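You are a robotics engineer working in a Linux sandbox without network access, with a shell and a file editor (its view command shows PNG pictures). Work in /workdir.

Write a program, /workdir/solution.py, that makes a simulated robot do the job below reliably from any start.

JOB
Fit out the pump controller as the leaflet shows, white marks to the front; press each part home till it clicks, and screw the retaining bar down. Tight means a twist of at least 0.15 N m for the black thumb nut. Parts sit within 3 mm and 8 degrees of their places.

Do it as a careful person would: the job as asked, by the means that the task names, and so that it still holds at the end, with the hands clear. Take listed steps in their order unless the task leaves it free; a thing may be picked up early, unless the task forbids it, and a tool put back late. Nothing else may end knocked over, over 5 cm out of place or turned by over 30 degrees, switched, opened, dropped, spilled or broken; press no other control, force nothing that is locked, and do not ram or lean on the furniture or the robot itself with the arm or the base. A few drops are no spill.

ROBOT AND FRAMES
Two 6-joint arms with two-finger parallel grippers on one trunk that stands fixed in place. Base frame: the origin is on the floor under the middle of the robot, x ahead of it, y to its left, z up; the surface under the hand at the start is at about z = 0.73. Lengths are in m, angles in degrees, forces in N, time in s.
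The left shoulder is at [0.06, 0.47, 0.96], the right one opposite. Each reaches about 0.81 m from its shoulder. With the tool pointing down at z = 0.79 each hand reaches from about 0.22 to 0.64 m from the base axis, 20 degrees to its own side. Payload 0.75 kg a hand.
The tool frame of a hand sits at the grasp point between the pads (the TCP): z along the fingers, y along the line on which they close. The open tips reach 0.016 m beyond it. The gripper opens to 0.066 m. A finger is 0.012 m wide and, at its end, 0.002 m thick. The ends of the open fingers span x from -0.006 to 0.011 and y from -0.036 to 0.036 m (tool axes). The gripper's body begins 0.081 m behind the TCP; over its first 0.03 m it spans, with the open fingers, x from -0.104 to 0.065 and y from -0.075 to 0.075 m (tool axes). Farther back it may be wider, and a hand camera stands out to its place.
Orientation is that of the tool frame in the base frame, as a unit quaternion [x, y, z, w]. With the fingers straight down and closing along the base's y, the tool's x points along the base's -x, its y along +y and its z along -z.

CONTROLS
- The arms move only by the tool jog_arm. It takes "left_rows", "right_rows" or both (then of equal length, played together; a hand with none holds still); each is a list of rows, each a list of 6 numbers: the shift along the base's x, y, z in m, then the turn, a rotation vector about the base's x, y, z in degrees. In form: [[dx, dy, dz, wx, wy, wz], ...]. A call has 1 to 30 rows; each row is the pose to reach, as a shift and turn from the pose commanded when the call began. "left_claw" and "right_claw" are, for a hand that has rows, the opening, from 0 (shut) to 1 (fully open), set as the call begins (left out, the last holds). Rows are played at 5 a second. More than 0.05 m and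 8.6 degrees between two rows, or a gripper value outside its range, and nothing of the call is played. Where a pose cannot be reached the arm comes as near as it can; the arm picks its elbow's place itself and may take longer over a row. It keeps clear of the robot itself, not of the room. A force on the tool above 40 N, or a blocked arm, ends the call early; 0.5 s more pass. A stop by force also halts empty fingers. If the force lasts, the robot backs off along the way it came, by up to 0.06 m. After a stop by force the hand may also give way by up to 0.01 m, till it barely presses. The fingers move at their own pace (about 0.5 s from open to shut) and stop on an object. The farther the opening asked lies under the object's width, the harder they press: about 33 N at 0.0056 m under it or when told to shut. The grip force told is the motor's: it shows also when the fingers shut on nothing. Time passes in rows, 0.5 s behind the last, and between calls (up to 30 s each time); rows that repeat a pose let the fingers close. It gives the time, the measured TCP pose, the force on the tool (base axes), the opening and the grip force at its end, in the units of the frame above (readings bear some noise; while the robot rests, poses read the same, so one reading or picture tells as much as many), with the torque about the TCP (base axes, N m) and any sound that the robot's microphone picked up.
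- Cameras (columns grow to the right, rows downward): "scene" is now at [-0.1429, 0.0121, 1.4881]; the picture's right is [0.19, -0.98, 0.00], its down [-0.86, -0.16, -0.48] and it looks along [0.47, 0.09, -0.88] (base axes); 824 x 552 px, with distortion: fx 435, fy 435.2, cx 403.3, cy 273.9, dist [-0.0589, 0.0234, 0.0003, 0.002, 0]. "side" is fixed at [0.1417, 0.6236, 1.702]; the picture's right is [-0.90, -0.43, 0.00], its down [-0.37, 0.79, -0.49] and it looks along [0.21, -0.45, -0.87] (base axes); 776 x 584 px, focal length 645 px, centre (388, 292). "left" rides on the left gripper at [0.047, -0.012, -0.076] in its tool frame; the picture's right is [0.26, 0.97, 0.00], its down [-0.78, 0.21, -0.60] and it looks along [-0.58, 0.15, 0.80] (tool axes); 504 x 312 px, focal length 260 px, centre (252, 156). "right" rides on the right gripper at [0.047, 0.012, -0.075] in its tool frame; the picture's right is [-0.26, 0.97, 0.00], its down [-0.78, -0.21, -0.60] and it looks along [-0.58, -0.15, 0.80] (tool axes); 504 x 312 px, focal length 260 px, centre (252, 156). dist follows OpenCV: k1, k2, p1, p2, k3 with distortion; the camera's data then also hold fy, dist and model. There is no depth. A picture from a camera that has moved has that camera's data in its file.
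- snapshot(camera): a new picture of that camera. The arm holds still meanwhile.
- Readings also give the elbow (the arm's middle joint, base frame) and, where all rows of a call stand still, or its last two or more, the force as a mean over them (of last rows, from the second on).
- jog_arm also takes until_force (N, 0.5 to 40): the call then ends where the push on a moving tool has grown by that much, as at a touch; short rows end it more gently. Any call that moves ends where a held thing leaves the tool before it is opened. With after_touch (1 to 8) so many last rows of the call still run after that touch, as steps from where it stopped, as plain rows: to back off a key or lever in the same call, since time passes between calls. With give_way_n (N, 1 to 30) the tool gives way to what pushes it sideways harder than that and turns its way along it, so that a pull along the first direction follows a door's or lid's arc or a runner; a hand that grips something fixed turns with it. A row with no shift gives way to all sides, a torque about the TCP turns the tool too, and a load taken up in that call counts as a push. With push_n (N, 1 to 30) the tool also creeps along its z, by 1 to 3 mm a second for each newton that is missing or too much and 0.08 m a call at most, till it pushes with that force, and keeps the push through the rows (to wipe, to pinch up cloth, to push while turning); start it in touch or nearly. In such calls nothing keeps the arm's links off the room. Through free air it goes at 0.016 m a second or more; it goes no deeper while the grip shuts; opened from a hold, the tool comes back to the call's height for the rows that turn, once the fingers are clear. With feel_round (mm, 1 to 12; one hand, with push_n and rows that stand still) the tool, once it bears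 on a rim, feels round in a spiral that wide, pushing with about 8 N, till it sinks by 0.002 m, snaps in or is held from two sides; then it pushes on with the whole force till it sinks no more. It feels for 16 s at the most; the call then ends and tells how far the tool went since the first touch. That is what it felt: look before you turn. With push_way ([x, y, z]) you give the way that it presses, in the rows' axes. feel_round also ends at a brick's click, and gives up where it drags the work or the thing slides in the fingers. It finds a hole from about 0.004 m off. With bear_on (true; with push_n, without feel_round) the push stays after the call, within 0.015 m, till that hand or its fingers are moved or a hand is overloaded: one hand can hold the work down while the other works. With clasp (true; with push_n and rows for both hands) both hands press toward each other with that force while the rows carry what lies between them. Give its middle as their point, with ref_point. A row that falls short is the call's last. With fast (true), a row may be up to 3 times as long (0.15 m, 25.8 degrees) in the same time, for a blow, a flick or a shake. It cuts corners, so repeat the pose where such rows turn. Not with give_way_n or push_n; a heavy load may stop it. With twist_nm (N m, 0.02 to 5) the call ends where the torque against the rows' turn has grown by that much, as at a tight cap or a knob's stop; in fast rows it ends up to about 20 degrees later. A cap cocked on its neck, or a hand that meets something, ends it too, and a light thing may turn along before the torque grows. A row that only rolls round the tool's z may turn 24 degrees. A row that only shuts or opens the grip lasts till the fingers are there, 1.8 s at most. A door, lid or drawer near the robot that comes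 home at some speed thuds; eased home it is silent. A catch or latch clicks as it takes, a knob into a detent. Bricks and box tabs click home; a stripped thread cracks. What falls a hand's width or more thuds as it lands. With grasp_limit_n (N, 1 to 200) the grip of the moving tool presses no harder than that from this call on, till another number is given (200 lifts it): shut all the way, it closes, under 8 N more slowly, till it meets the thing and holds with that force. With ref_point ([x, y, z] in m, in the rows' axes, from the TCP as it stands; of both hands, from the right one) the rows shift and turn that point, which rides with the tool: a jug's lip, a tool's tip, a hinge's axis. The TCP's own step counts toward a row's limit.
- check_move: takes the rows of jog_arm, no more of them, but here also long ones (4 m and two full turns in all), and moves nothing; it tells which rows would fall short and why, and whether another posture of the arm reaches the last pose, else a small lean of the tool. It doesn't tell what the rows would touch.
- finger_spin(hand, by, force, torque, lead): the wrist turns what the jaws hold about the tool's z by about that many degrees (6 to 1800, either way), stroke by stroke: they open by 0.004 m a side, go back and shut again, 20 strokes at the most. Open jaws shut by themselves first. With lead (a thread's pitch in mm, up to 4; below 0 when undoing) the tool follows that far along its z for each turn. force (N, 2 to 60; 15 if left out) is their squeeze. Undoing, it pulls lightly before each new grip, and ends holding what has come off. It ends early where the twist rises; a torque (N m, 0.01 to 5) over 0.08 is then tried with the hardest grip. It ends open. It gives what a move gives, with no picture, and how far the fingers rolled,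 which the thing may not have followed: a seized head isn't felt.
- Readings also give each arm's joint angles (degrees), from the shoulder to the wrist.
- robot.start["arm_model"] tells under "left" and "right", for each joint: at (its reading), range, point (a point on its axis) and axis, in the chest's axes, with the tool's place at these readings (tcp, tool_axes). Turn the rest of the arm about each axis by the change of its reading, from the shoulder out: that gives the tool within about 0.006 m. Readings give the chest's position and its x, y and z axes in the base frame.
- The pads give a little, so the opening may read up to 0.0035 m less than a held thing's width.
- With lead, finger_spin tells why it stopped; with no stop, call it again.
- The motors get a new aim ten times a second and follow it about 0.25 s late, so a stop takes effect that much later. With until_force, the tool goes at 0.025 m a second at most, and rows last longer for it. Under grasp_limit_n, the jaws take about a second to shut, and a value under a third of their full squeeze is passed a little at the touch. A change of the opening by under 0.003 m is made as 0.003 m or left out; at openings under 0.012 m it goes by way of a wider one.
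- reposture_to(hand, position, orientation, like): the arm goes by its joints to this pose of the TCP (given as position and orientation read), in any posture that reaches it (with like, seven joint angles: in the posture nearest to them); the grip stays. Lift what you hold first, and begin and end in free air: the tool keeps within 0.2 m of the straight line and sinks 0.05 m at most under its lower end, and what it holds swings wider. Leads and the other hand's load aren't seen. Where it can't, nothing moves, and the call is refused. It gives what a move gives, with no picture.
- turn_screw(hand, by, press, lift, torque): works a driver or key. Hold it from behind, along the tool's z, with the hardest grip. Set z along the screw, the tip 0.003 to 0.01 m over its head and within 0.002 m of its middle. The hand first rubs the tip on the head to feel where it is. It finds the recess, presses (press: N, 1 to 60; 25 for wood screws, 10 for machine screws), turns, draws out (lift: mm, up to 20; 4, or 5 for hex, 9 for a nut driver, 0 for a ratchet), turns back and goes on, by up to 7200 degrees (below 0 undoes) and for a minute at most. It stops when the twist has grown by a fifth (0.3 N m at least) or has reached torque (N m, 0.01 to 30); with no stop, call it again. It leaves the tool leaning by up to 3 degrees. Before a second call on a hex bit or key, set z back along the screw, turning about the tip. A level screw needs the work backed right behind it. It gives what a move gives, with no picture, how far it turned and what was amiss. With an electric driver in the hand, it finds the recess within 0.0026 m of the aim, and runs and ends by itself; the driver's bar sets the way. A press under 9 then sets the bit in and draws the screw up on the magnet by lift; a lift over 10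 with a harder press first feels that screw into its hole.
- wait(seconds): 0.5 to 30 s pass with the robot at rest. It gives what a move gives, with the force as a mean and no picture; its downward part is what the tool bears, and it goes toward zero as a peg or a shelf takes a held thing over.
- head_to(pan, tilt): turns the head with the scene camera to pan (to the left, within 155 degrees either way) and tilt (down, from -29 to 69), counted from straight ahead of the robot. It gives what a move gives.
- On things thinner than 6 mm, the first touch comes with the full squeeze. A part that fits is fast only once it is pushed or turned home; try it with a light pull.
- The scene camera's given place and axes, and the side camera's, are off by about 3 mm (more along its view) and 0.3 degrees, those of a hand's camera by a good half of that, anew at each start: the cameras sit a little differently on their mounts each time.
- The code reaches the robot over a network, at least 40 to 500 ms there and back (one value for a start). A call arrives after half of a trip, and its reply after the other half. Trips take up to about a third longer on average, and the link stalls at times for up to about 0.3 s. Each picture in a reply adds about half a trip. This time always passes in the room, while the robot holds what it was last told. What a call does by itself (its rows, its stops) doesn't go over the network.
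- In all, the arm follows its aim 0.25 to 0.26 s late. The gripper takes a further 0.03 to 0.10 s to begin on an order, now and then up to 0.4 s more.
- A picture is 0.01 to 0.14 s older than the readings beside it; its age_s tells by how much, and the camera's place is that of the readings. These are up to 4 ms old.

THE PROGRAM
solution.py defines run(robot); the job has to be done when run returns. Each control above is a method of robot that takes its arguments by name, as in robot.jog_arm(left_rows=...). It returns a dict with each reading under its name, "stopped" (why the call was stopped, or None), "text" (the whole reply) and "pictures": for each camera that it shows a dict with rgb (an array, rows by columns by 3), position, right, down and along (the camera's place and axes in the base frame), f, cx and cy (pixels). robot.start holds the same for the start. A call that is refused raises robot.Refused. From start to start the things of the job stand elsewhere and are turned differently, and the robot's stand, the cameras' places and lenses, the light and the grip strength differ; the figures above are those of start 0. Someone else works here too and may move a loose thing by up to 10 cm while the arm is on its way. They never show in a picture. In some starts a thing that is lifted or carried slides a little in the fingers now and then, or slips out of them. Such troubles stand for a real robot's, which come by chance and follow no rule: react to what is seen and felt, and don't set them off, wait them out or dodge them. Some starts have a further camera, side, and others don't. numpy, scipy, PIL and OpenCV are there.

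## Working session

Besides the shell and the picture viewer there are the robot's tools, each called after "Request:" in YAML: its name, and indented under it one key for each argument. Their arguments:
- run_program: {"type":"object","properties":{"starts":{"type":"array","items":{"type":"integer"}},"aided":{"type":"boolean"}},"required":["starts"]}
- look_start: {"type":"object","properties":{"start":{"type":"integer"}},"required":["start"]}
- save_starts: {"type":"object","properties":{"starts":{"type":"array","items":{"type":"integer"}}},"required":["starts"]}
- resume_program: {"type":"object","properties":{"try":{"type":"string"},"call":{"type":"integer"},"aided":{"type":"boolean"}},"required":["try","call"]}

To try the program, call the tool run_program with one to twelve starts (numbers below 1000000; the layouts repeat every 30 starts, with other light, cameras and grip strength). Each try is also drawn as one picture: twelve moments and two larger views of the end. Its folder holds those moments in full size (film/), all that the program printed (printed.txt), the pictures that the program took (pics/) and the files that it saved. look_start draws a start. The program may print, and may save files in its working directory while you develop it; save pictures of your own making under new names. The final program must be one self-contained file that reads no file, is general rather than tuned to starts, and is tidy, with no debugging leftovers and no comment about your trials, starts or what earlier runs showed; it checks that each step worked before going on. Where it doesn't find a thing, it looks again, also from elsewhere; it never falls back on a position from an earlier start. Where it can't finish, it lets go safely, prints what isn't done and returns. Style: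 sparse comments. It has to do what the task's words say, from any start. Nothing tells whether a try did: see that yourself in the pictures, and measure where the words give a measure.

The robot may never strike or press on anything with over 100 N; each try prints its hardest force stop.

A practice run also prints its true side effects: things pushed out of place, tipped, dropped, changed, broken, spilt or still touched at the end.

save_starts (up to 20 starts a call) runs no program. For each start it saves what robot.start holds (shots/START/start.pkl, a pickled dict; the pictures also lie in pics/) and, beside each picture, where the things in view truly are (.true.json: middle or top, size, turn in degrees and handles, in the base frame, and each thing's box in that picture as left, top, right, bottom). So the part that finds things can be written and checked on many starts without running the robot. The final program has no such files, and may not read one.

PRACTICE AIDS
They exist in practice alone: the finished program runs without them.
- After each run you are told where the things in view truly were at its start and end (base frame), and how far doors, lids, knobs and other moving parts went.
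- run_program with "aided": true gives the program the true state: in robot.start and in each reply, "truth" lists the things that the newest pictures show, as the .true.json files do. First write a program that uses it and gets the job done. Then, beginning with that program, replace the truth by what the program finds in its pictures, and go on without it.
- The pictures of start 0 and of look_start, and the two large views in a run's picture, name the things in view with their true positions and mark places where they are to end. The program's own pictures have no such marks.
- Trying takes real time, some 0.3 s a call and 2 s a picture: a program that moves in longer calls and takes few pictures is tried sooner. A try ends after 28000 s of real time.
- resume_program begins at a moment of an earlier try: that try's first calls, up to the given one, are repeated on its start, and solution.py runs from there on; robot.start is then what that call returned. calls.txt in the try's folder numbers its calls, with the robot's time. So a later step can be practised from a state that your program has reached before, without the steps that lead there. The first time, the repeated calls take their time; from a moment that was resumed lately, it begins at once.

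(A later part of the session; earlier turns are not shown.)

```bash
cd /workdir && cat src/base.py src/plan.py
```

```text
PARK = {'left': pose([.27, .44, 1.08], DOWN), 'right': pose([.25, -.56, 1.08], DOWN)}
BODY = Model([box(-300, 193, -700, 700, 600, 848, BLACK)] + [prism(disc(60, y, 128, 8), 848, 995, BLACK) for y in (-470, 470)], 500)
AROUND = Model([box(210, 450, 0, 460, -10, 260, WHITE), box(205, 450, -310, 0, -10, 125, WHITE, 0),
                box(215, 450, -700, -310, -10, 50, WHITE, 0), box(-600, 600, 600, 700, -10, 900, WHITE, 0),
                box(215, 600, -1200, -645, -10, 900, WHITE, 0)])
LEANS = np.unique((lambda az, lean, roll: rot(Z, az) @ rot(Y, lean) @ rot(Z, roll - az) @ DOWN)(
    *grid(np.arange(0, 360, 30), [0, 15, 30, 45], np.arange(0, 360, 22.5))).round(9), axis=0)


def facing(way, weight):
    """A cost of tool poses that is low where the hand's camera looks this way."""
    return lambda T: -weight * T[:, :3, :3] @ unit([-.3, 0, 1]) @ unit(way)


class Bench:
    """The two arms and what is known of the things on the board."""

    def __init__(self, robot):
        self.robot, self.base, self.things = robot, pose(), kit()
        self.arms = {hand: Arm(robot, hand) for hand in HANDS}
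        self.busy = None
        self.frame, self.frame_doubt, self.assembly, self.fixed = pose(), np.zeros((6, 6)), FRAME, FIXED

    def rebuild(self):
        """Models the frame with the parts that are home in it, by itself and with the board."""
        self.assembly = Model(FRAME.solids + [s for t in self.things if t.done for s in solids_at(t.kind.model, inv(self.frame) @ t.seat, .5)])
        self.fixed = Model(BOARD.solids + solids_at(self.assembly, self.frame))

    def known(self, but=None):
        return [(t.kind.model, t.pose) for t in self.things if t.pose is not None and not t.done and t is not but]

    def scenery(self, but=None):
        held = [(arm.thing.kind.model, arm.tool @ arm.grasp) for arm in self.arms.values() if arm.thing not in (None, but)]
        return [(self.fixed, pose())] + self.known(but) + held

    def room(self, but=None):
        return Room([(self.fixed, pose()), (AROUND, pose()), (BODY, self.base)] + self.known(but))

    def set_up(self):
        for hand, arm in self.arms.items():
            arm.reposture(solve(hand, PARK[hand]))
        for pan, tilt in (self.robot.start['head pan, tilt'], (0, 52), (25, 55), (-25, 55)):
            self.robot.head_to(pan=pan, tilt=tilt)
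            frame, score = find_frame(Picture(self.robot.snapshot(camera='scene')['pictures']['scene']))
            if score > .4:
                break
        else:
            raise Trouble('the controller frame was not found')
        self.base = inv(frame)
        for hand, arm in self.arms.items():
            arm.sense = Sense(hand, self.base, arm.sense.mount)
        pic = self.overview()
        read_rack(pic, [t for t in self.things if t.look == 'card'])
        self.seek(pic, [t for t in self.things if t.look != 'grey'])

    def overview(self, frame_doubt=0):
        """A picture from the head, with both arms out of the way; it also finds a frame that may be so many mm off."""
        self.use(None)
        pic = Picture(self.robot.snapshot(camera='scene')['pictures']['scene'])
        pic.place = self.base @ pic.told
        pic.spread = carried(pic.place, doubt(4, .4))
        pic.hidden = pic.cover(BODY, inv(pic.place) @ shifted(self.base, [-.013, 0, -.013]), 0)
        if frame_doubt:
            self.doubt_frame(frame_doubt)
            self.follow_frame(pic)
            self.doubt_frame(1.5)
        fit = best_fit(pic, seen_from(pic.place, self.scenery()), pic.spread)
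        pic.place, pic.spread, pic.fixed = inv(fit.pose), doubt(.5, .1), self.fixed
        pic.cast = colour_cast(pic, self.scenery())
        return pic

    def use(self, arm):
        """Parks the other arm; at its first use an arm takes its bearings from the frame."""
        if self.busy not in (None, arm):
            self.busy.travel(self.base @ PARK[self.busy.hand], self.room())
        self.busy = arm
        if arm and len(arm.sense.seen) < 2:
            side = 1 if arm.hand == 'left' else -1
            for point, distance in ((-.04, .14 * side, .05), .15), ((-.06, .17 * side, .03), .11):
                self.view(arm, np.array(point), distance, margin=.025)
                self.look(arm)

    def look(self, arm):
        """A picture from the hand, placed on the board by the fixed things that it shows."""
        for _ in range(2):
            pic = arm.snap()
            if self.frame_doubt[0, 0] > (.45 * MM) ** 2:
                self.follow_frame(pic)
            fit = best_fit(pic, seen_from(pic.place, self.scenery()), pic.spread)
            if fit.score > .36 or fit.length < 600 or self.frame_doubt[0, 0] > (6 * MM) ** 2:
                break
            self.doubt_frame(6)
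        pic.placed = fit.score > .42 and fit.length > 250 and fit.surprise < 25
        if pic.placed:
            arm.sense.learn(arm.q, inv(fit.measured), fit.noise)
            pic.place, pic.spread = arm.tool @ arm.sense.mount, inv(inv(pic.spread) + fit.knowledge)
        pic.fit, pic.fixed, pic.cast = fit, self.fixed, colour_cast(pic, self.scenery())
        return pic

    def doubt_frame(self, mm):
        """The frame stands loose on the board, and a push may shift it."""
        self.frame_doubt = self.frame_doubt + doubt([mm, mm, 0], [0, 0, .3 * mm])

    def follow_frame(self, pic):
        frame, rest = (self.assembly, self.frame), self.scenery()[1:]
        place, spread = pic.place, pic.spread
        fit = best_fit(pic, seen_from(place, [(BOARD, pose()), frame] + rest), spread)
        if fit.score > .45 and fit.length > 150 and fit.surprise < 12:
            place, spread = inv(fit.pose), inv(inv(spread) + fit.knowledge)
        spread = carried(inv(self.frame), spread) + self.frame_doubt
        fit = best_fit(pic, seen_from(place, [frame, (BOARD, pose())] + rest), spread, keep=3)
        self.frame_fit = fit
        if fit.score > .42 and fit.length > 250:
            gain = self.frame_doubt @ inv(spread + fit.noise)
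            move = self.frame @ screw(gain @ unscrew(inv(self.frame) @ place @ fit.measured)) @ inv(self.frame)
            self.frame, self.frame_doubt = move @ self.frame, self.frame_doubt - gain @ self.frame_doubt
            for thing in self.things:
                thing.seat = move @ thing.seat
                if thing.placed:
                    thing.pose = move @ thing.pose
            self.rebuild()

    def view(self, arm, point, distance, wish=facing(-Z, 100), margin=.012):
        """Goes to where the hand's camera sees a point between the finger tips."""
        T = pose(point - distance * (LEANS @ [-.15 if distance < .16 else -.35, 0, 1]), LEANS)
        T = T[arm.slack(T) > 3]
        cost = np.abs(arm.sense.joints(T) - arm.q).max(1) / DEG * .3 + wish(T)
        self.go_to_any(arm, T[np.argsort(cost)], self.room(), margin)
        if arm.gap < .045 and arm.clearance(arm.tool, self.room(), OPEN) > .004:
            arm.claw(OPEN)

    def go_to_any(self, arm, goals, room, margin):
        """Goes to the first of some poses that is free and has a free way to it."""
        free = (goal for some in np.array_split(goals, len(goals) // 20 + 1) if len(some)
                for goal in some[arm.clearance(some, room, load=arm.load, within=margin + MM) > margin])
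        for goal in itertools.islice(free, 4):
            with contextlib.suppress(Trouble):
                arm.travel(goal, room)
                return goal
        raise Trouble('the %s hand cannot get there' % arm.hand)

    def nearest_arm(self, point):
        """The arm in use, unless the other is much nearer."""
        return min(self.arms.values(), key=lambda arm: max(norm(apply(self.base, SHOULDER[arm.hand]) - point), .62) - .02 * (arm is self.busy))

    def seek(self, pic, things):
        """Gives the missing ones of these things a rough pose if the picture shows them."""
        plan = Map(pic)
        for thing in sorted((t for t in things if t.pose is None), key=lambda t: -t.kind.radius):
            others = [t for t in self.things if t.pose is not None]

            def is_new(point):
                return all(norm((point - q)[:2]) > .015 for q in thing.ruled_out + [t.centre for t in others])

            fits = [rest_fit(pic, thing.kind, T, self.scenery()) for T in thing.stands if is_new(apply(T, thing.kind.centre))]
            fits = [fit for fit in fits if fit.merit > .6]
            for point in [p for p in plan.blobs(thing.look, others, thing.last_seen) if is_new(p)][:4]:
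                if max([fit.merit for fit in fits], default=0) < .85:
                    fit = locate(pic, thing.kind, point, self.scenery())
                    fits += [fit] if fit and fit.merit > .68 and is_new(apply(fit.on_board, thing.kind.centre)) else []
            if fits:
                thing.pose, thing.rough, thing.votes = max(fits, key=lambda f: f.merit).on_board, True, 0 * thing.votes

    def confirm(self, pic, thing, least=.62):
        """Fits a thing anew in a near picture; tells whether it is there. A flat view that shows a change leaves it rough."""
        kind, T, others = thing.kind, thing.pose, self.scenery(thing)
        flat = unit(thing.centre - pic.place[:3, 3])[2] > -.65 and not thing.rough
        on_stand = any(gap_between(T, S)[0] < 4 for S in thing.stands)
        stay = part_fit(pic, kind, T, others, at_centre(kind, T, [1.5, 1.5, .4], [.7, .7, 3]) + carried(inv(T), pic.spread))
        trust = .15 * (1 + thing.doubts) if flat else .04 * (not thing.rough or on_stand)

        def best(*fits):
            return max(filter(None, fits), key=lambda f: f.merit + trust * (f is stay))

        fit = best(stay, rest_fit(pic, kind, T, others))
        if not on_stand and (thing.rough or fit.merit < thing.merit - .15):
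            fit = best(fit, locate(pic, kind, thing.centre, others))
        if not on_stand and not flat:
            fit = best(fit, refit(pic, kind, fit.on_board, others))
        unlike = np.max(gap_between(T @ np.array([pose()] + kind.flips), fit.on_board), 0)
        votes = thing.votes[np.arange(len(unlike)) ^ unlike.argmin()] * (unlike.min() < 20)
        if not flat:
            fit, votes = right_way(votes, [fit] + flipped_fits(pic, kind, fit.on_board, others))
        self.last_fit = fit
        if not on_stand and seen_through(pic, seen_from(pic.place, [(kind.model, fit.on_board)] + others)) > .4:
            return False
        stays = fit is stay and trust and min(fit.score - .28, fit.merit - .5) > -.1 * thing.doubts * flat
        if flat and not stays:
            thing.rough, thing.doubts = True, thing.doubts + 1
            if fit.merit > least:
                thing.pose, thing.votes = fit.on_board, votes
        elif stays or (fit.merit > least and fit.score > .3):
            thing.pose, thing.votes, thing.rough, thing.merit = fit.on_board, votes, False, fit.merit
        else:
            return False
        return True

    def inspect(self, thing, least):
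        """Looks at a roughly known thing from near by, and at others in the same picture."""
        arm = self.nearest_arm(thing.centre)
        self.use(arm)
        self.view(arm, thing.centre, .06 + 1.1 * thing.kind.radius)
        pic = self.look(arm)
        for other in self.things:
            if other is not thing and other.pose is not None and other.rough and not other.stands:
                q = apply(inv(pic.place) @ other.pose, other.kind.skin)
                if norm(q).max() < .2 and pic.shows(pic.pixels(q)).all():
                    self.confirm(pic, other, other.sure + .1)
        self.check(pic, thing, least)

    def check(self, pic, thing, least=.62):
        """Tells whether a thing is surely about where it was; if it is gone, seeks it in the rest of the picture."""
        if self.confirm(pic, thing, least):
            return not thing.rough
        self.rule_out(thing)
        self.seek(pic, [thing])
        return False

    def rule_out(self, thing):
        if thing.rough:
            thing.ruled_out.append(thing.centre)
        if not thing.rough or thing.doubts:
            thing.last_seen = thing.centre * [1, 1, 0]
        thing.pose = None

    def pursue(self, thing, pic, least):
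        """Inspects the places where a thing may be, by what is known or by a picture; tells whether it was found."""
        for _ in range(5):
            if thing.pose is None and pic:
                self.seek(pic, [thing])
            if thing.pose is None or not thing.rough:
                break
            try:
                self.inspect(thing, least)
            except Trouble:
                self.rule_out(thing)
        return thing.pose is not None and not thing.rough

    def look_over(self, point):
        """A picture of the board round a point from a hand, or of all of it from the head."""
        if point is None:
            return self.overview()
        arm = self.nearest_arm(point)
        self.use(arm)
        with contextlib.suppress(Trouble):
            self.view(arm, point, .18)
            return self.look(arm)

    def comb(self, thing):
        """Seeks a thing that may lie anyhow, near where it was last seen, in pictures from several sides."""
        size, arm, pics = min(thing.kind.radius, .07), self.nearest_arm(thing.last_seen), []
        self.use(arm)
        for way in (0, 0, -1), (0, .6, -1), (.6, 0, -1), (0, -.6, -1):
            with contextlib.suppress(Trouble):
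                self.view(arm, thing.last_seen + Z * size / 2, .145 + size, facing(way, 300))
                pics.append(self.look(arm))
        merit, T = fallen_pose(pics, thing.kind, thing.last_seen, self.scenery()) if pics else (0, None)
        self.combed = merit, T
        if merit > thing.sure - .2:
            thing.pose, thing.rough, thing.merit, thing.votes = T, merit < thing.sure - .05, merit, 0 * thing.votes

    def find(self, thing):
        """Makes sure where a thing is, looking from the head and from the hands as needed."""
        lookouts = [np.array([x, y, 0]) for y in np.arange(-.42, .43, .12) for x in (-.15, -.04, .08)]
        if thing.last_seen is not None:
            lookouts.sort(key=lambda point: norm(point - thing.last_seen))
        for least, points in (thing.sure, [None]), (thing.sure - .12, [None] + lookouts):
            thing.ruled_out = []
            if not self.pursue(thing, None, least) and thing.last_seen is not None:
                self.comb(thing)
            if self.pursue(thing, None, least) or any(self.pursue(thing, self.look_over(point), least) for point in points):
                thing.ruled_out = []
                return
        raise Trouble('the %s was not found' % thing.name)


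BACK_OFF, FALL, REGRASP = .045, .006, 5


class Planner:
    """Chooses holds and places to set a thing down, so that it gets from where it is to its seat."""

    def __init__(self, bench, thing):
        self.thing, self.kind, self.room, self.arms = thing, thing.kind, bench.room(thing), list(bench.arms.values())
        self.holds, self.widths, self.costs = self.kind.holds
        self.holder = next((arm for arm in self.arms if arm.thing is thing), None)
        if self.holder:
            self.holds = np.concatenate([self.holds, [inv(self.holder.grasp)]])
            self.widths, self.costs = np.r_[self.widths, self.holder.width], np.r_[self.costs, 0]

    def places(self, count, any_face=False):
        """Free poses in which the thing can rest."""
        stands = np.reshape([T for T in self.thing.stands if self.room.clearance(apply(T, self.kind.centre)[None]) > .003], (-1, 4, 4))
        if self.kind.racked and not any_face:
            return stands
        R = np.array([R for R, _ in self.kind.faces])[rng.choice(len(self.kind.faces), 8 * count, p=None if any_face else self.kind.liking)]
        T = self.kind.resting(rot(Z, rng.uniform(0, 360, len(R))) @ R, rng.uniform([-.165, -.41, 0], [.11, .41, 0], (len(R), 3)))
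        T = np.concatenate([np.reshape(self.thing.stops, (-1, 4, 4)), T])
        T = T[np.all(np.abs(apply(T, self.kind.model.corners)[..., :2] - [-.03, 0]) < [.16, .435], (1, 2))]
        shadow = apply(T, self.kind.skin[::3]) * [1.15, 1.15, 0] - apply(T, self.kind.centre[None]) * [.15, .15, 0]
        return np.concatenate([stands, T[self.room.headroom(shadow, 1)[0] > -MM][:count]])

    def rate(self, P, useful, usual_tilt, fall=0):
        """What each hold of each arm costs at some poses of the thing; the present hold may let it fall a little."""
        costs = np.full((len(P), 2, len(self.holds)), np.inf, 'f4')
        tilt = np.arccos(np.clip(-P[:, 2, :3] @ self.holds[:, :3, 2].T, -1, 1)) / DEG
        for width in np.unique(self.widths):
            pairs = np.argwhere((tilt < 62) & (self.widths == width) & useful)
            points = hand_points(self.kind.opening(width), *EDGES).astype('f4')
            for some in np.array_split(pairs, len(pairs) // 3000 + 1):
                T = P[some[:, 0]] @ self.holds[some[:, 1]]
                near, wide = self.room.headroom(apply(T.astype('f4'), points), 0, 1)
                near = np.where(some[:, 1] < len(self.kind.holds[0]), near, np.maximum(near, np.minimum(near + fall, 1.3 * MM)))
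                free = (near > 1.2 * MM) & (self.room.headroom(apply(T, np.outer([-.14, -.2], Z)), 2)[0] > .035)
                (i, j), T = some[free].T, T[free]
                cost = 3 * MM / near[free] + 1.5 * (wide[free] < MM) + self.costs[j] / 2 + (tilt[i, j] / usual_tilt) ** 2
                for k, arm in enumerate(self.arms):
                    slack = arm.slack(np.stack([T, shifted(T, -BACK_OFF * T[:, :3, 2]), shifted(T, self.kind.lift * Z)])).min(0)
                    failed = sum((norm((T - S)[:, :3, 3]) < .04) & (np.sum(T[:, :3, :3] * S[:3, :3], (1, 2)) > 2.8)
                                 for which, S in self.thing.shunned if which is arm)
                    costs[i, k, j] = np.where(slack > 1, cost + 8 / (np.abs(slack) + 1) + 2 * failed, np.inf)
        return costs

    def next_step(self):
        """The arm, its hold and its width, the pose to bring the thing to, and whether that is the seat."""
        goals = self.thing.seat @ self.kind.goals
        first = self.rate((pose() if self.holder else self.thing.pose)[None], True, 50)
        last = self.rate(shifted(goals, Z * self.kind.drop), True, self.kind.seat_tilt, self.kind.drop / 2) + (goals[:, 2, :1, None] / .05) ** 2
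        if self.holder:
            first[:] = np.inf
            first[0, self.arms.index(self.holder), -1] = 0
        useful = np.isfinite(np.concatenate([first, last])).any((0, 1))
        for count, holds, any_face, enough in (0, useful, False, 7), (1200, useful, False, 17), (1500, True, False, 40), (2500, True, True, np.inf):
            P = np.concatenate([[pose()], goals, self.places(count, any_face)])
            costs = np.concatenate([first, last, self.rate(P[1 + len(goals):], holds, 50, FALL)])
            if self.holder:
                costs[:, 1 - self.arms.index(self.holder), -1] = np.inf
            total, rows, columns = cheapest(costs.reshape(len(P), -1), 1 + len(goals))
            self.report = count, total, [(p <= len(goals), P[p]) for p in rows], columns, 0
            if total < enough:
                self.thing.stops = P[rows[:-1]]
                arm, hold = divmod(columns[0], len(self.holds))
                return self.arms[arm], self.holds[hold], self.widths[hold], P[rows[0]], rows[0] <= len(goals)
        raise Trouble('no way was found to bring the %s to its place' % self.thing.name)


def cheapest(costs, spots):
    """The cheapest way from row 0 to one of the rows before `spots`, setting down three times at most: cost, rows, columns."""
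    best, holding, stages = (np.inf, [], []), costs[0], []
    for regrasps in range(4 if len(costs) > spots else 1):
        stages.append((holding, (holding + costs).min(1)))
        p = 1 + stages[-1][1][1:spots].argmin()
        if stages[-1][1][p] < best[0]:
            rows, columns = [p], []
            for k in range(regrasps, -1, -1):
                columns.insert(0, (stages[k][0] + costs[rows[0]]).argmin())
                if k:
                    rows.insert(0, spots + (stages[k - 1][1][spots:] + costs[spots:, columns[0]]).argmin())
            best = stages[-1][1][p], rows, columns
        holding = (stages[-1][1][spots:, None] + costs[spots:]).min(0, initial=np.inf) + REGRASP
    return best
```

```bash
cd /workdir && cat src/arm.py src/place.py
```

```text
def finger_model(gap):
    blade = [(x, y, 15.15) for x in (-1.07, 8.74) for y in (-.19, 1.54)] + [(25, 4.1, -42), (20.7, 25, -42), (-25.9, 6.54, -55), (-25.9, 20, -55)]
    root = [(x, y, z) for x, z in disc(24.6, -46.8, 5, 8) for y in (6.1, 25.3)] + [(x, y, -78) for x in (17.5, -10) for y in (4.5, 22.5)]
    return Model([Solid([(x, side * (gap / MM / 2 + y), z) for x, y, z in corners], BLACK, weight)
                  for side in (-1, 1) for corners, weight in ((blade, 1), (root, 0))])


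class FingerOutline(Outline):
    """The fingers are darker than whatever lies behind them."""

    def __init__(self, pic, things):
        super().__init__(pic, things)
        self.step[:] = np.where(np.isfinite(trace(things, pic.rays(self.px + self.across))[0]), -80, 80)[:, None]
        self.weights = self.weights * ~self.crease


OPEN = .066
FINGER = Model(finger_model(0).solids[2:]).skin(7)
FINGER = np.vstack([FINGER[FINGER[:, 2] < .008], np.c_[tuple(grid([-2, 2, 6, 10], [0, 2.5], [9, 13, 16]))] * MM])
PALM_BOXES = [box(-22, 22, -75, 75, -105, -81, BLACK), box(-104, -22, -23, 23, -132, -94, BLACK), box(22, 65, -22, 22, -100, -72, BLACK)]
PALM = Model(PALM_BOXES).skin(16)
EDGES = [np.vstack([model.corners, model.points]) for model in (Model(finger_model(0).solids[2:3], 9), Model(PALM_BOXES, 30))]


def hand_points(gap, finger=FINGER, palm=PALM):
    finger = finger + Y * gap / 2
    return np.vstack([finger, finger * [1, -1, 1], palm])


class Room:
    """Things to keep clear of, as (model, pose) pairs."""

    def __init__(self, things):
        self.things = things

    def clearance(self, points, within=.02):
        """The least distance of each set of points from the things."""
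        least = np.full(points.shape[:-2], within)
        low, high = points.reshape(-1, 3).min(0) - within, points.reshape(-1, 3).max(0) + within
        for model, T in self.things:
            corners = apply(T, model.corners)
            if np.all(corners.min(0) < high) and np.all(corners.max(0) > low):
                least = np.minimum(least, model.distance(apply(inv(T), points), within).min(-1))
        return least

    def reliefs(self):
        """Heights in cells of 1 mm, with every thing widened by 1, 5 and 40 mm."""
        top = np.full((1200, 1600), -.01, 'f4')
        for c in sorted((apply(T, s.corners * MM) for model, T in self.things for s in model.solids), key=lambda c: c[:, 2].max()):
            cv2.fillConvexPoly(top, cv2.convexHull(np.rint(c[:, 1::-1] / MM + [800, 600]).astype('i4')), float(c[:, 2].max()))
        return [cv2.dilate(top, np.ones((2 * k + 1,) * 2)) for k in (1, 4, 40)]

    def headroom(self, points, *reliefs):
        """How far each set of points stays above some of the reliefs."""
        i, j = (np.clip(points[..., k] * 1000 + (middle + .5), 0, 2 * middle - 1).astype('i4') for k, middle in enumerate((600, 800)))
        return [(points[..., 2] - self.reliefs[k].take(i * 1600 + j)).min(-1) for k in reliefs]


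class Sense:
    """Learns where an arm truly is, on the board, from pictures taken with its camera."""
    OFFSET = (np.array([2, 2, 2, 3.5, 3, 3.5]) * DEG) ** 2
    LOCAL = (np.array([.1, .15, .15, .25, .25, .25]) * DEG) ** 2
    PLAY = (np.array([.03, .04, .04, .08, .08, .08]) * DEG) ** 2
    STAND, MOUNT = doubt(4, [.1, .1, .3]), doubt(.4, .2)

    def __init__(self, hand, base, mount):
        self.hand, self.told_base, self.told_mount = hand, base, mount
        self.base, self.mount = base, mount
        self.seen, self.pulls, self.stand_error, self.mount_error = [], np.zeros((0, 6)), np.zeros(6), np.zeros(6)

    def likeness(self, q):
        """The covariance of each joint's error at q with that at the postures seen."""
        known = np.reshape([s[0] for s in self.seen], (-1, 6))
        apart = norm((q[..., None, :] - known) / (np.array([25, 20, 25, 40, 30, 70]) * DEG))[..., None]
        return self.OFFSET + self.LOCAL * (1 + 1.7 * apart) * np.exp(-1.7 * apart)

    def error(self, q):
        return (self.likeness(q) * self.pulls).sum(-2) if len(self.pulls) else np.zeros(q.shape)

    def tool(self, q):
        return self.base @ chain(self.hand, q + self.error(q))[2]

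    def joints(self, T):
        true = solve(self.hand, inv(self.base) @ T, 12)
        return true - self.error(true - self.pulls.sum(0) * self.OFFSET)

    def rates(self, q):
        points, axes, T = chain(self.hand, q + self.error(q))
        return adjoint(self.base) @ np.vstack([np.cross(points, axes).T, axes.T]), adjoint(self.base @ T @ self.mount)

    def kinship(self, S, A, likeness):
        return (np.einsum('aj,nj,nbj->anb', S, likeness, self.S) + np.einsum('aj,nbj->anb', A @ self.MOUNT, self.A) + self.STAND[:, None]).reshape(6, -1)

    def spread(self, q):
        """The covariance of the camera's pose, as a twist in the board's axes."""
        S, A = self.rates(q)
        spread = S * (self.OFFSET + self.LOCAL + self.PLAY) @ S.T + A @ self.MOUNT @ A.T + self.STAND
        if self.seen:
            k = self.kinship(S, A, self.likeness(q))
            spread = spread - k @ np.linalg.solve(self.gram, k.T)
        return (spread + spread.T) / 2

    def learn(self, q, camera, noise):
        self.pulls = np.vstack([self.pulls, np.zeros(6)])
        self.seen.append((q, camera, noise))
        if len(self.seen) > 70:
            oldest = int(np.argmin([min(norm(a[0] - b[0]) for b in self.seen[i + 1:]) for i, a in enumerate(self.seen[:-1])]))
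            self.pulls[-1] = self.pulls[oldest]
            self.pulls = np.delete(self.pulls, oldest, 0)
            del self.seen[oldest]
        for _ in range(3 if len(self.seen) < 5 else 1):
            self.S, self.A = map(np.array, zip(*(self.rates(s[0]) for s in self.seen)))
            self.gram, misses = np.vstack([self.kinship(S, A, self.likeness(s[0])) for S, A, s in zip(self.S, self.A, self.seen)]), []
            for i, ((at, place, noise), S, A) in enumerate(zip(self.seen, self.S, self.A)):
                self.gram[6 * i:6 * i + 6, 6 * i:6 * i + 6] += noise + S * self.PLAY @ S.T
                misses.append(unscrew(place @ inv(self.tool(at) @ self.mount)) + S @ self.error(at) + A @ self.mount_error + self.stand_error)
            pulls = np.linalg.solve(self.gram, np.ravel(misses)).reshape(-1, 6)
            self.pulls = np.einsum('naj,na->nj', self.S, pulls)
            self.stand_error, self.mount_error = self.STAND @ pulls.sum(0), self.MOUNT @ np.einsum('naj,na->j', self.A, pulls)
            self.base, self.mount = screw(self.stand_error) @ self.told_base, self.told_mount @ screw(self.mount_error)


class Arm:
    """Moves one arm to true poses on the board, making up for the sag and the friction of its joints."""
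    SAG, FRICTION, DRAG = np.array([[0, 2.29, 1.73, 7.9, 4.8, 0], [.07, .04, .39, .1, .15, .13], [0, 1.55, 0, 2.8, 0, 0]]) * DEG
    STIFFNESS = np.array([1.8, 4.8, 5, .7, 2, .15]) / DEG
    LAG_DOUBT = np.array([[.03, .12, .15, .08, .1, .05], [.04, .12, .1, .05, .06, .05]]).T[..., None] ** 2 * np.eye(2)

    def __init__(self, robot, hand):
        self.robot, self.hand = robot, hand
        self.clicks = 0
        self.read(robot.start)
        self.lag, self.lag_spread = np.zeros((6, 2)), self.LAG_DOUBT.copy()
        self.aim = self.aim_for(self.q, 0)
        self.thing, self.hold, self.grasp, self.width = None, None, None, 0
        pic = Picture(robot.start['pictures'][hand])
        self.told_mount = inv(chain(hand, self.q)[2]) @ pic.told
        fit = Fit(pic, [(finger_model(self.gap), inv(self.told_mount))], doubt(1.5, .1), spans=(12, 8, 5, 3, 2), edges_of=FingerOutline)
        self.sense = Sense(hand, pose(), inv(fit.pose))

    def read(self, reply):
        self.reply, told = reply, {key[len(self.hand) + 1:]: value for key, value in reply.items() if key.startswith(self.hand)}
        self.gap, self.grip, self.force, self.torque = told['finger_gap'], told['grip_force'], np.array(told['force']), np.array(told['ft_torque'])
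        self.clicks += any(line.startswith('heard') and ('snap' in line or 'click' in line) for line in reply.get('text', '').splitlines())
        q = np.delete(told['joint angles'], 2) * DEG * SIGN[self.hand]
        T, read = chain(self.hand, q)[2], pose(told['position'], Rotation.from_quat(told['orientation']).as_matrix())
        weights = 1 / np.r_[[.1 * MM] * 3, [.07 * DEG] * 3, [.04 * DEG] * 6]
        miss = np.r_[(read - T)[:3, 3], turn_between(T, read), np.zeros(6)]
        self.q = q + np.linalg.lstsq(np.vstack([jacobian(self.hand, q), np.eye(6)]) * weights[:, None], miss * weights, rcond=None)[0]

    @property
    def tool(self):
        return self.sense.tool(self.q)

    @property
    def twist(self):
        """The torque about the vertical that the last joint works against."""
        axis = chain(self.hand, self.q)[2][:3, 2]
        return self.torque @ axis / axis[2]

    @property
    def load(self):
        return apply(self.grasp, self.thing.kind.skin) if self.thing else ()

    def slack(self, T):
        """How far (degrees) the joints stay inside their ranges at these poses."""
        true = solve(self.hand, inv(self.sense.base) @ T)
        q = true - self.sense.pulls.sum(0) * self.sense.OFFSET
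        return np.minimum(np.minimum(q - LOWEST, HIGHEST - q).min(-1), true[..., 2] - LOWEST[2]) / DEG

    def clearance(self, T, room, gap=None, load=(), within=.02):
        """The least distance of hand, forearm and load from the room at these tool poses."""
        points = np.vstack([hand_points(self.gap if gap is None else gap), np.reshape(load, (-1, 3))])
        joints = apply(self.sense.base, chain(self.hand, solve(self.hand, inv(self.sense.base) @ T))[0])
        forearm = joints[..., 3:4, :] + np.linspace(0, 1, 7)[:, None] * (joints[..., 2:3, :] - joints[..., 3:4, :])
        links = np.concatenate([apply(T, np.outer([-.13, -.165], Z)), forearm], -2)
        return np.minimum(room.clearance(apply(T, points), within), room.clearance(links, within + .042) - .042)

    def play(self, aims, claw=None, **options):
        """Sends joint aims as rows; tells why the arm stopped, if it did."""
        if claw is not None:
            options[self.hand + '_claw'] = float(np.clip(claw / OPEN, 0, 1))
        way = np.array([self.aim] + list(aims))
        shift, angle = gap_between(chain(self.hand, way[:-1])[2], chain(self.hand, way[1:])[2])
        aims = np.vstack([np.linspace(a, b, int(parts) + 2)[1:] for a, b, parts in zip(way, way[1:], np.maximum(shift / 46, angle / 8.1))])
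        for first in range(0, len(aims), 30):
            some = aims[first:first + 30]
            A, T = chain(self.hand, self.aim)[2], chain(self.hand, some)[2]
            rows = np.c_[(T - A)[:, :3, 3], turn_between(A, T) / DEG].round(6).tolist()
            self.read(self.robot.jog_arm(**{self.hand + '_rows': rows}, **options))
            self.aim = self.q.copy() if self.reply['stopped'] else some[-1]
            self.mind_load()
            if self.reply['stopped']:
                return self.reply['stopped']
            if 'out of reach' in self.reply['text']:
                with contextlib.suppress(self.robot.Refused):
                    self.reposture(self.aim_for(self.q, 0))
                return 'out of reach'

    def spaced(self, way, step, turn):
        """Postures along a way of postures, no farther apart than step (mm) and turn (degrees)."""
        share = np.linspace(0, len(way) - 1, 30 * len(way))
        fine = np.stack([np.interp(share, np.arange(len(way)), joint) for joint in np.transpose(way)], -1)
        T = chain(self.hand, fine)[2]
        shift, angle = gap_between(T[:-1], T[1:])
        length = np.r_[0, np.cumsum(np.maximum(np.maximum(shift / step, angle / turn), np.abs(np.diff(fine, axis=0)).max(1) / DEG / turn / 1.3))]
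        return np.stack([np.interp(np.linspace(0, length[-1], int(length[-1]) + 2), length, joint) for joint in fine.T], -1)

    def aim_for(self, q, sides):
        """The aim that brings each joint to q when it comes there upward (1) or downward (-1)."""
        points, axes, T = chain(self.hand, q)
        lever = np.cross(axes, .3 * T[:3, 3] + .7 * points[3] - points)[:, 2]
        return q + self.SAG * lever + self.lag[:, 0] + sides * (self.FRICTION + self.DRAG * np.abs(lever) + self.lag[:, 1])

    def learn_lag(self, sides, gone, noise):
        self.lag_spread += (self.LAG_DOUBT - self.lag_spread) * min(.03 + gone, .6)
        miss = self.aim - self.aim_for(self.q, sides)
        if np.abs(miss).max() < .8 * DEG:
            h = np.c_[np.ones(6), sides] * np.abs(sides)[:, None]
            gain = np.einsum('jab,jb->ja', self.lag_spread, h)
            gain /= (gain * h).sum(1, keepdims=True) + noise ** 2
            limit = 3 * DEG * np.sqrt(self.LAG_DOUBT.sum(-1))
            self.lag = np.clip(self.lag + gain * miss[:, None], -limit, limit)
            self.lag_spread -= np.einsum('ja,jb,jbc->jac', gain, h, self.lag_spread)

    def follow(self, way, step=35, turn=7, rest=1, **options):
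        """Goes along a way of postures."""
        way = self.spaced([self.q] + list(way), step, turn)
        aims, gone = [], np.zeros(6)
        for change, q in zip(np.diff(way, axis=0), way[1:]):
            gone = np.where(change * gone > 0, gone, 0) + change
            aims.append(self.aim_for(q, np.sign(gone) * (np.abs(gone) > .04 * DEG)))
        stopped = self.play(aims + aims[-1:] * rest, **options)
        if not stopped:
            self.learn_lag(np.sign(gone) * (np.abs(gone) > .3 * DEG), norm(way[-1] - way[0]), .2)
        return stopped

    def reposture(self, aim):
        """Goes to a joint aim in free air, more exactly than by rows."""
        T = chain(self.hand, aim)[2]
        self.read(self.robot.reposture_to(hand=self.hand, position=T[:3, 3].tolist(), orientation=Rotation.from_matrix(T[:3, :3]).as_quat().tolist(),
                                          like=np.insert(aim * SIGN[self.hand] / DEG, 2, 0).tolist()))
        self.aim = aim
        self.mind_load()

    def mind_load(self):
        thing = self.thing
        if thing and (self.gap < self.width - 7 * MM or 'left the tool' in (self.reply['stopped'] or '')):
            self.thing, thing.last_seen = None, apply(self.tool @ self.grasp, thing.kind.centre) * [1, 1, 0]
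            raise Lost()

    def settle(self, T, within=1., tries=4, points=np.zeros((1, 3))):
        """Corrects the pose in free air until some points of the tool are off by less than `within` mm; height counts less."""
        for left in range(tries, -1, -1):
            off = norm((apply(self.tool, points) - apply(T, points)) * [1, 1, .4]).max() / MM
            if not left or (off < within and gap_between(self.tool, T)[1] < .25 + .3 * within):
                return off
            goal = self.sense.joints(T)
            sides = np.sign(goal - self.q) * (np.abs(goal - self.q) > .025 * DEG)
            try:
                self.reposture(self.aim_for(goal, sides))
                self.learn_lag(sides, 0, .06)
            except self.robot.Refused:
                self.follow([goal], step=8, turn=3)

    def glide(self, T, step=8, turn=4, **options):
        """Moves the tool in a straight line."""
        shift, angle = gap_between(self.tool, T)
        return self.follow(self.sense.joints(between(self.tool, T, np.linspace(0, 1, int(shift / 10 + angle / 5) + 2)[1:])), step, turn, **options)

    def bear(self, T, force, point):
        """Makes for a pose and presses straight down there with a point of the tool."""
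        wanted = np.r_[Z, np.cross(self.tool[:3, :3] @ point, Z)] * force
        strain = jacobian(self.hand, self.q).T @ (np.r_[self.force, self.torque] - wanted) / self.STIFFNESS
        aim = self.aim + self.sense.joints(T) - self.q + strain
        return self.play(list(self.spaced([self.aim, aim], 5, 2)[1:]) + [aim] * 2)

    def feel(self, reach, force):
        """Feels round for an opening under the held thing."""
        self.play([self.aim] * 3, push_n=force, push_way=[0, 0, -1], feel_round=reach)
        self.take_aim()

    def take_aim(self):
        """Reckons the aim from the strain on the joints, after the robot has moved it by itself."""
        self.aim = self.aim_for(self.q, 0) - jacobian(self.hand, self.q).T @ np.r_[self.force, self.torque] / self.STIFFNESS

    def route(self, T, room, gap):
        """A way of postures to T that keeps clear of the room."""
        ends = np.array([self.q, self.sense.joints(T)])
        poses = self.sense.tool(ends)
        room_at_ends = self.clearance(poses, room, gap, self.load)

        def passable(way, margin):
            at = self.sense.tool(self.spaced(way, 12, 4))
            gone = np.array([gap_between(at, end)[0] for end in poses]) * MM
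            needed = np.minimum((room_at_ends[:, None] - 1.5 * MM + 10 * margin * gone).min(0), margin)
            return np.all(self.clearance(at, room, gap, self.load) >= needed) and self.slack(at).min() > min(self.slack(poses).min(), 0) - 3

        def raised(q, height):
            T = shifted(self.sense.tool(q), Z * height)
            return self.sense.joints(T) if self.slack(T) > 0 else q - np.array([0, 2.5, -1, 0, 1.5, 0]) * height

        ways = [[ends[0], raised(ends[0], a), raised(ends[1], b), ends[1]] for a, b in sorted(zip(*grid(*[[0, .03, .07, .12, .18]] * 2)), key=sum)]
        for _ in range(100):
            lifted = [self.sense.joints(shifted(T, rng.uniform(0, .1) * Z - rng.uniform(0, .05) * T[:3, 2])) for T in poses]
            via = np.clip(raised(ends.mean(0), .1) + rng.normal(size=6) * np.array([15, 15, 15, 20, 20, 30]) * DEG, LOWEST, HIGHEST)
            ways.append([ends[0], lifted[0], via, lifted[1], ends[1]])
        for margin, way in itertools.product((.015, .006), ways if room_at_ends[1] > 0 else []):
            if passable(way, margin):
                return way[1:]
        raise Trouble('no free way for the %s arm' % self.hand)

    def travel(self, T, room, gap=None):
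        if self.follow(self.route(T, room, gap), claw=gap):
            raise Trouble('the %s arm was stopped on its way' % self.hand)

    def claw(self, gap, **options):
        self.play([self.aim], claw=gap, **options)

    def snap(self):
        """A picture with the camera's pose on the board, as far as it is known; the fingers are masked."""
        pic = Picture(self.robot.snapshot(camera=self.hand)['pictures'][self.hand])
        self.q = solve(self.hand, pic.told @ inv(self.told_mount))
        pic.hidden = pic.cover(finger_model(self.gap), inv(self.sense.mount), 4)
        pic.place, pic.spread = self.tool @ self.sense.mount, self.sense.spread(self.q)
        return pic


BLUE, GREEN, METAL, BLACK, WOOD, WHITE = (105, 145, 180), (60, 115, 70), (200, 205, 205), (45, 43, 45), (215, 170, 120), (235, 235, 235)
TABLE = (195, 200, 190)
CARDS = {'red': (190, 50, 55), 'yellow': (210, 190, 55), 'blue': (45, 78, 170), 'black': (55, 57, 61), 'orange': (210, 115, 50)}
PLUGS = {'green': (85, 185, 110), 'grey': (160, 160, 168)}
SLOT_Y = dict(zip(CARDS, (128, 96, 64, 32, 0)))
RACK_Y = (220, 265, 310, 355, 400)
POSTS = [(38, 156), (38, -28)]
PCB, RIM, POST_TOP, STUD_TOP = 24.2, 34, 115, 135


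def keyed(x, y, half, front, back):
    return [(x - half, y - front), (x + half, y - back), (x + half, y + back), (x - half, y + front)]


def socket(x, y, half, front, back, colour):
    outer = oblong(x - half - 3.7, x + half + 3.7, y - back - 3.7, y + back + 3.7)
    return ring(outer, keyed(x, y, half, front, back), PCB, RIM, colour) + [prism(outer, PCB, PCB + 1.5, colour, weight=0)]


def board_solids():
    """The table and the kit board with its rack and cradles, from the frame's middle on the board's top; x is away from the front."""
    S = [box(-195, 135, -440, 440, -2, 0, BLUE, weight=.5), box(-195, 135, -440, 440, -10, -2, (90, 80, 70), weight=0),
         box(-230, 520, -640, 640, -40, -10, TABLE, weight=0)]
    S += [box(-29.6, 80, y + 1.7 * b, y + 8.7 * b, 0, 19.9, BLACK) for y in RACK_Y for b in (-1, 1)]
    S += [box(-129.8, -80.2, y - 3.9, y + 3.9, 0, 11.8, WOOD) for y in (250, 370)]
    S += [box(-22.9, -7.1, y - 3.6, y + 3.6, 0, 8.6, WOOD) for y in (-218.8, -251.6, -289.3, -322)]
    S += [box(50.4, 70.2, y - 3.6, y + 3.6, 0, 8.6, WOOD) for y in (-220.8, -249.6)]
    S += [box(x - 3.6, x + 3.6, -315, -295.4, 0, 8.6, WOOD) for x in (46.1, 74.8)]
    S += [box(27, 74.4, y - 3.6, y + 3.6, 0, 8.6, WOOD) for y in (-369.6, -401.8)]
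    return S + [box(-190.2, -178.2, 265.5, 415.5, -.5, .1, (205, 205, 200), weight=.3), prism(disc(120, -425, 4.7, 8), 0, 2, METAL, weight=0)]


def frame_solids():
    S = [box(-79.8, 79.8, -169.6, 169.6, 6, 21.8, METAL), box(-74.8, 74.8, -164.6, 164.6, 21.8, PCB, GREEN)]
    for name, y in SLOT_Y.items():
        S += [box(-40.6, 24.7, y - 4.9, y + 4.9, PCB, RIM, BLACK), box(-36.5, 20.5, y - 1.9, y + 1.9, 33, 34.1, (220, 170, 70), weight=.5),
              box(-72.4, -59.7, y - 8.5, y + 8.5, 24, PCB + .15, CARDS[name])]
        for a, b in (1, 1), (1, -1), (-1, 1), (-1, -1):
            flare = [(x * a, y + v * b, z) for x in (45.5, 51.5) for v, z in ((1.2, 86), (6.1, 86), (4, 94.3), (6.1, 94.3))]
            S += [box(45.5 * a, 51 * a, y + 1.2 * b, y + 6.1 * b, 34, 86, (190, 190, 175), weight=.3), Solid(flare, (220, 220, 205), weight=.4)]
    S += [box(50.8 * a, 54.7 * a, -31.6, 159.9, PCB, 87.7, (85, 112, 98)) for a in (-1, 1)]
    for x, y in POSTS:
        S += [prism(disc(x, y, 5.75, 6), PCB, POST_TOP, (150, 120, 20)), prism(disc(x, y, 2.5, 6), POST_TOP, STUD_TOP, METAL, weight=.5)]
    S += socket(-55, -75, 4.35, 9.3, 12.4, PLUGS['green']) + socket(-55, -135, 4.35, 9.3, 12.4, PLUGS['grey'])
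    return S + socket(0, -142, 6.35, 7.3, 10.3, BLACK) + socket(52.2, -142, 6.35, 7.3, 10.3, BLACK) + socket(28.1, -80, 20.4, 9.3, 12.3, BLACK)


def solids_at(model, T, trust=1.):
    return [Solid(apply(T, s.corners * MM) / MM, s.colour, s.weight * trust) for s in model.solids]


BOARD, FRAME = Model(board_solids()), Model(frame_solids())
FIXED, GROUND = Model(BOARD.solids + FRAME.solids), Model(BOARD.solids[:3] + FRAME.solids[:2])
```

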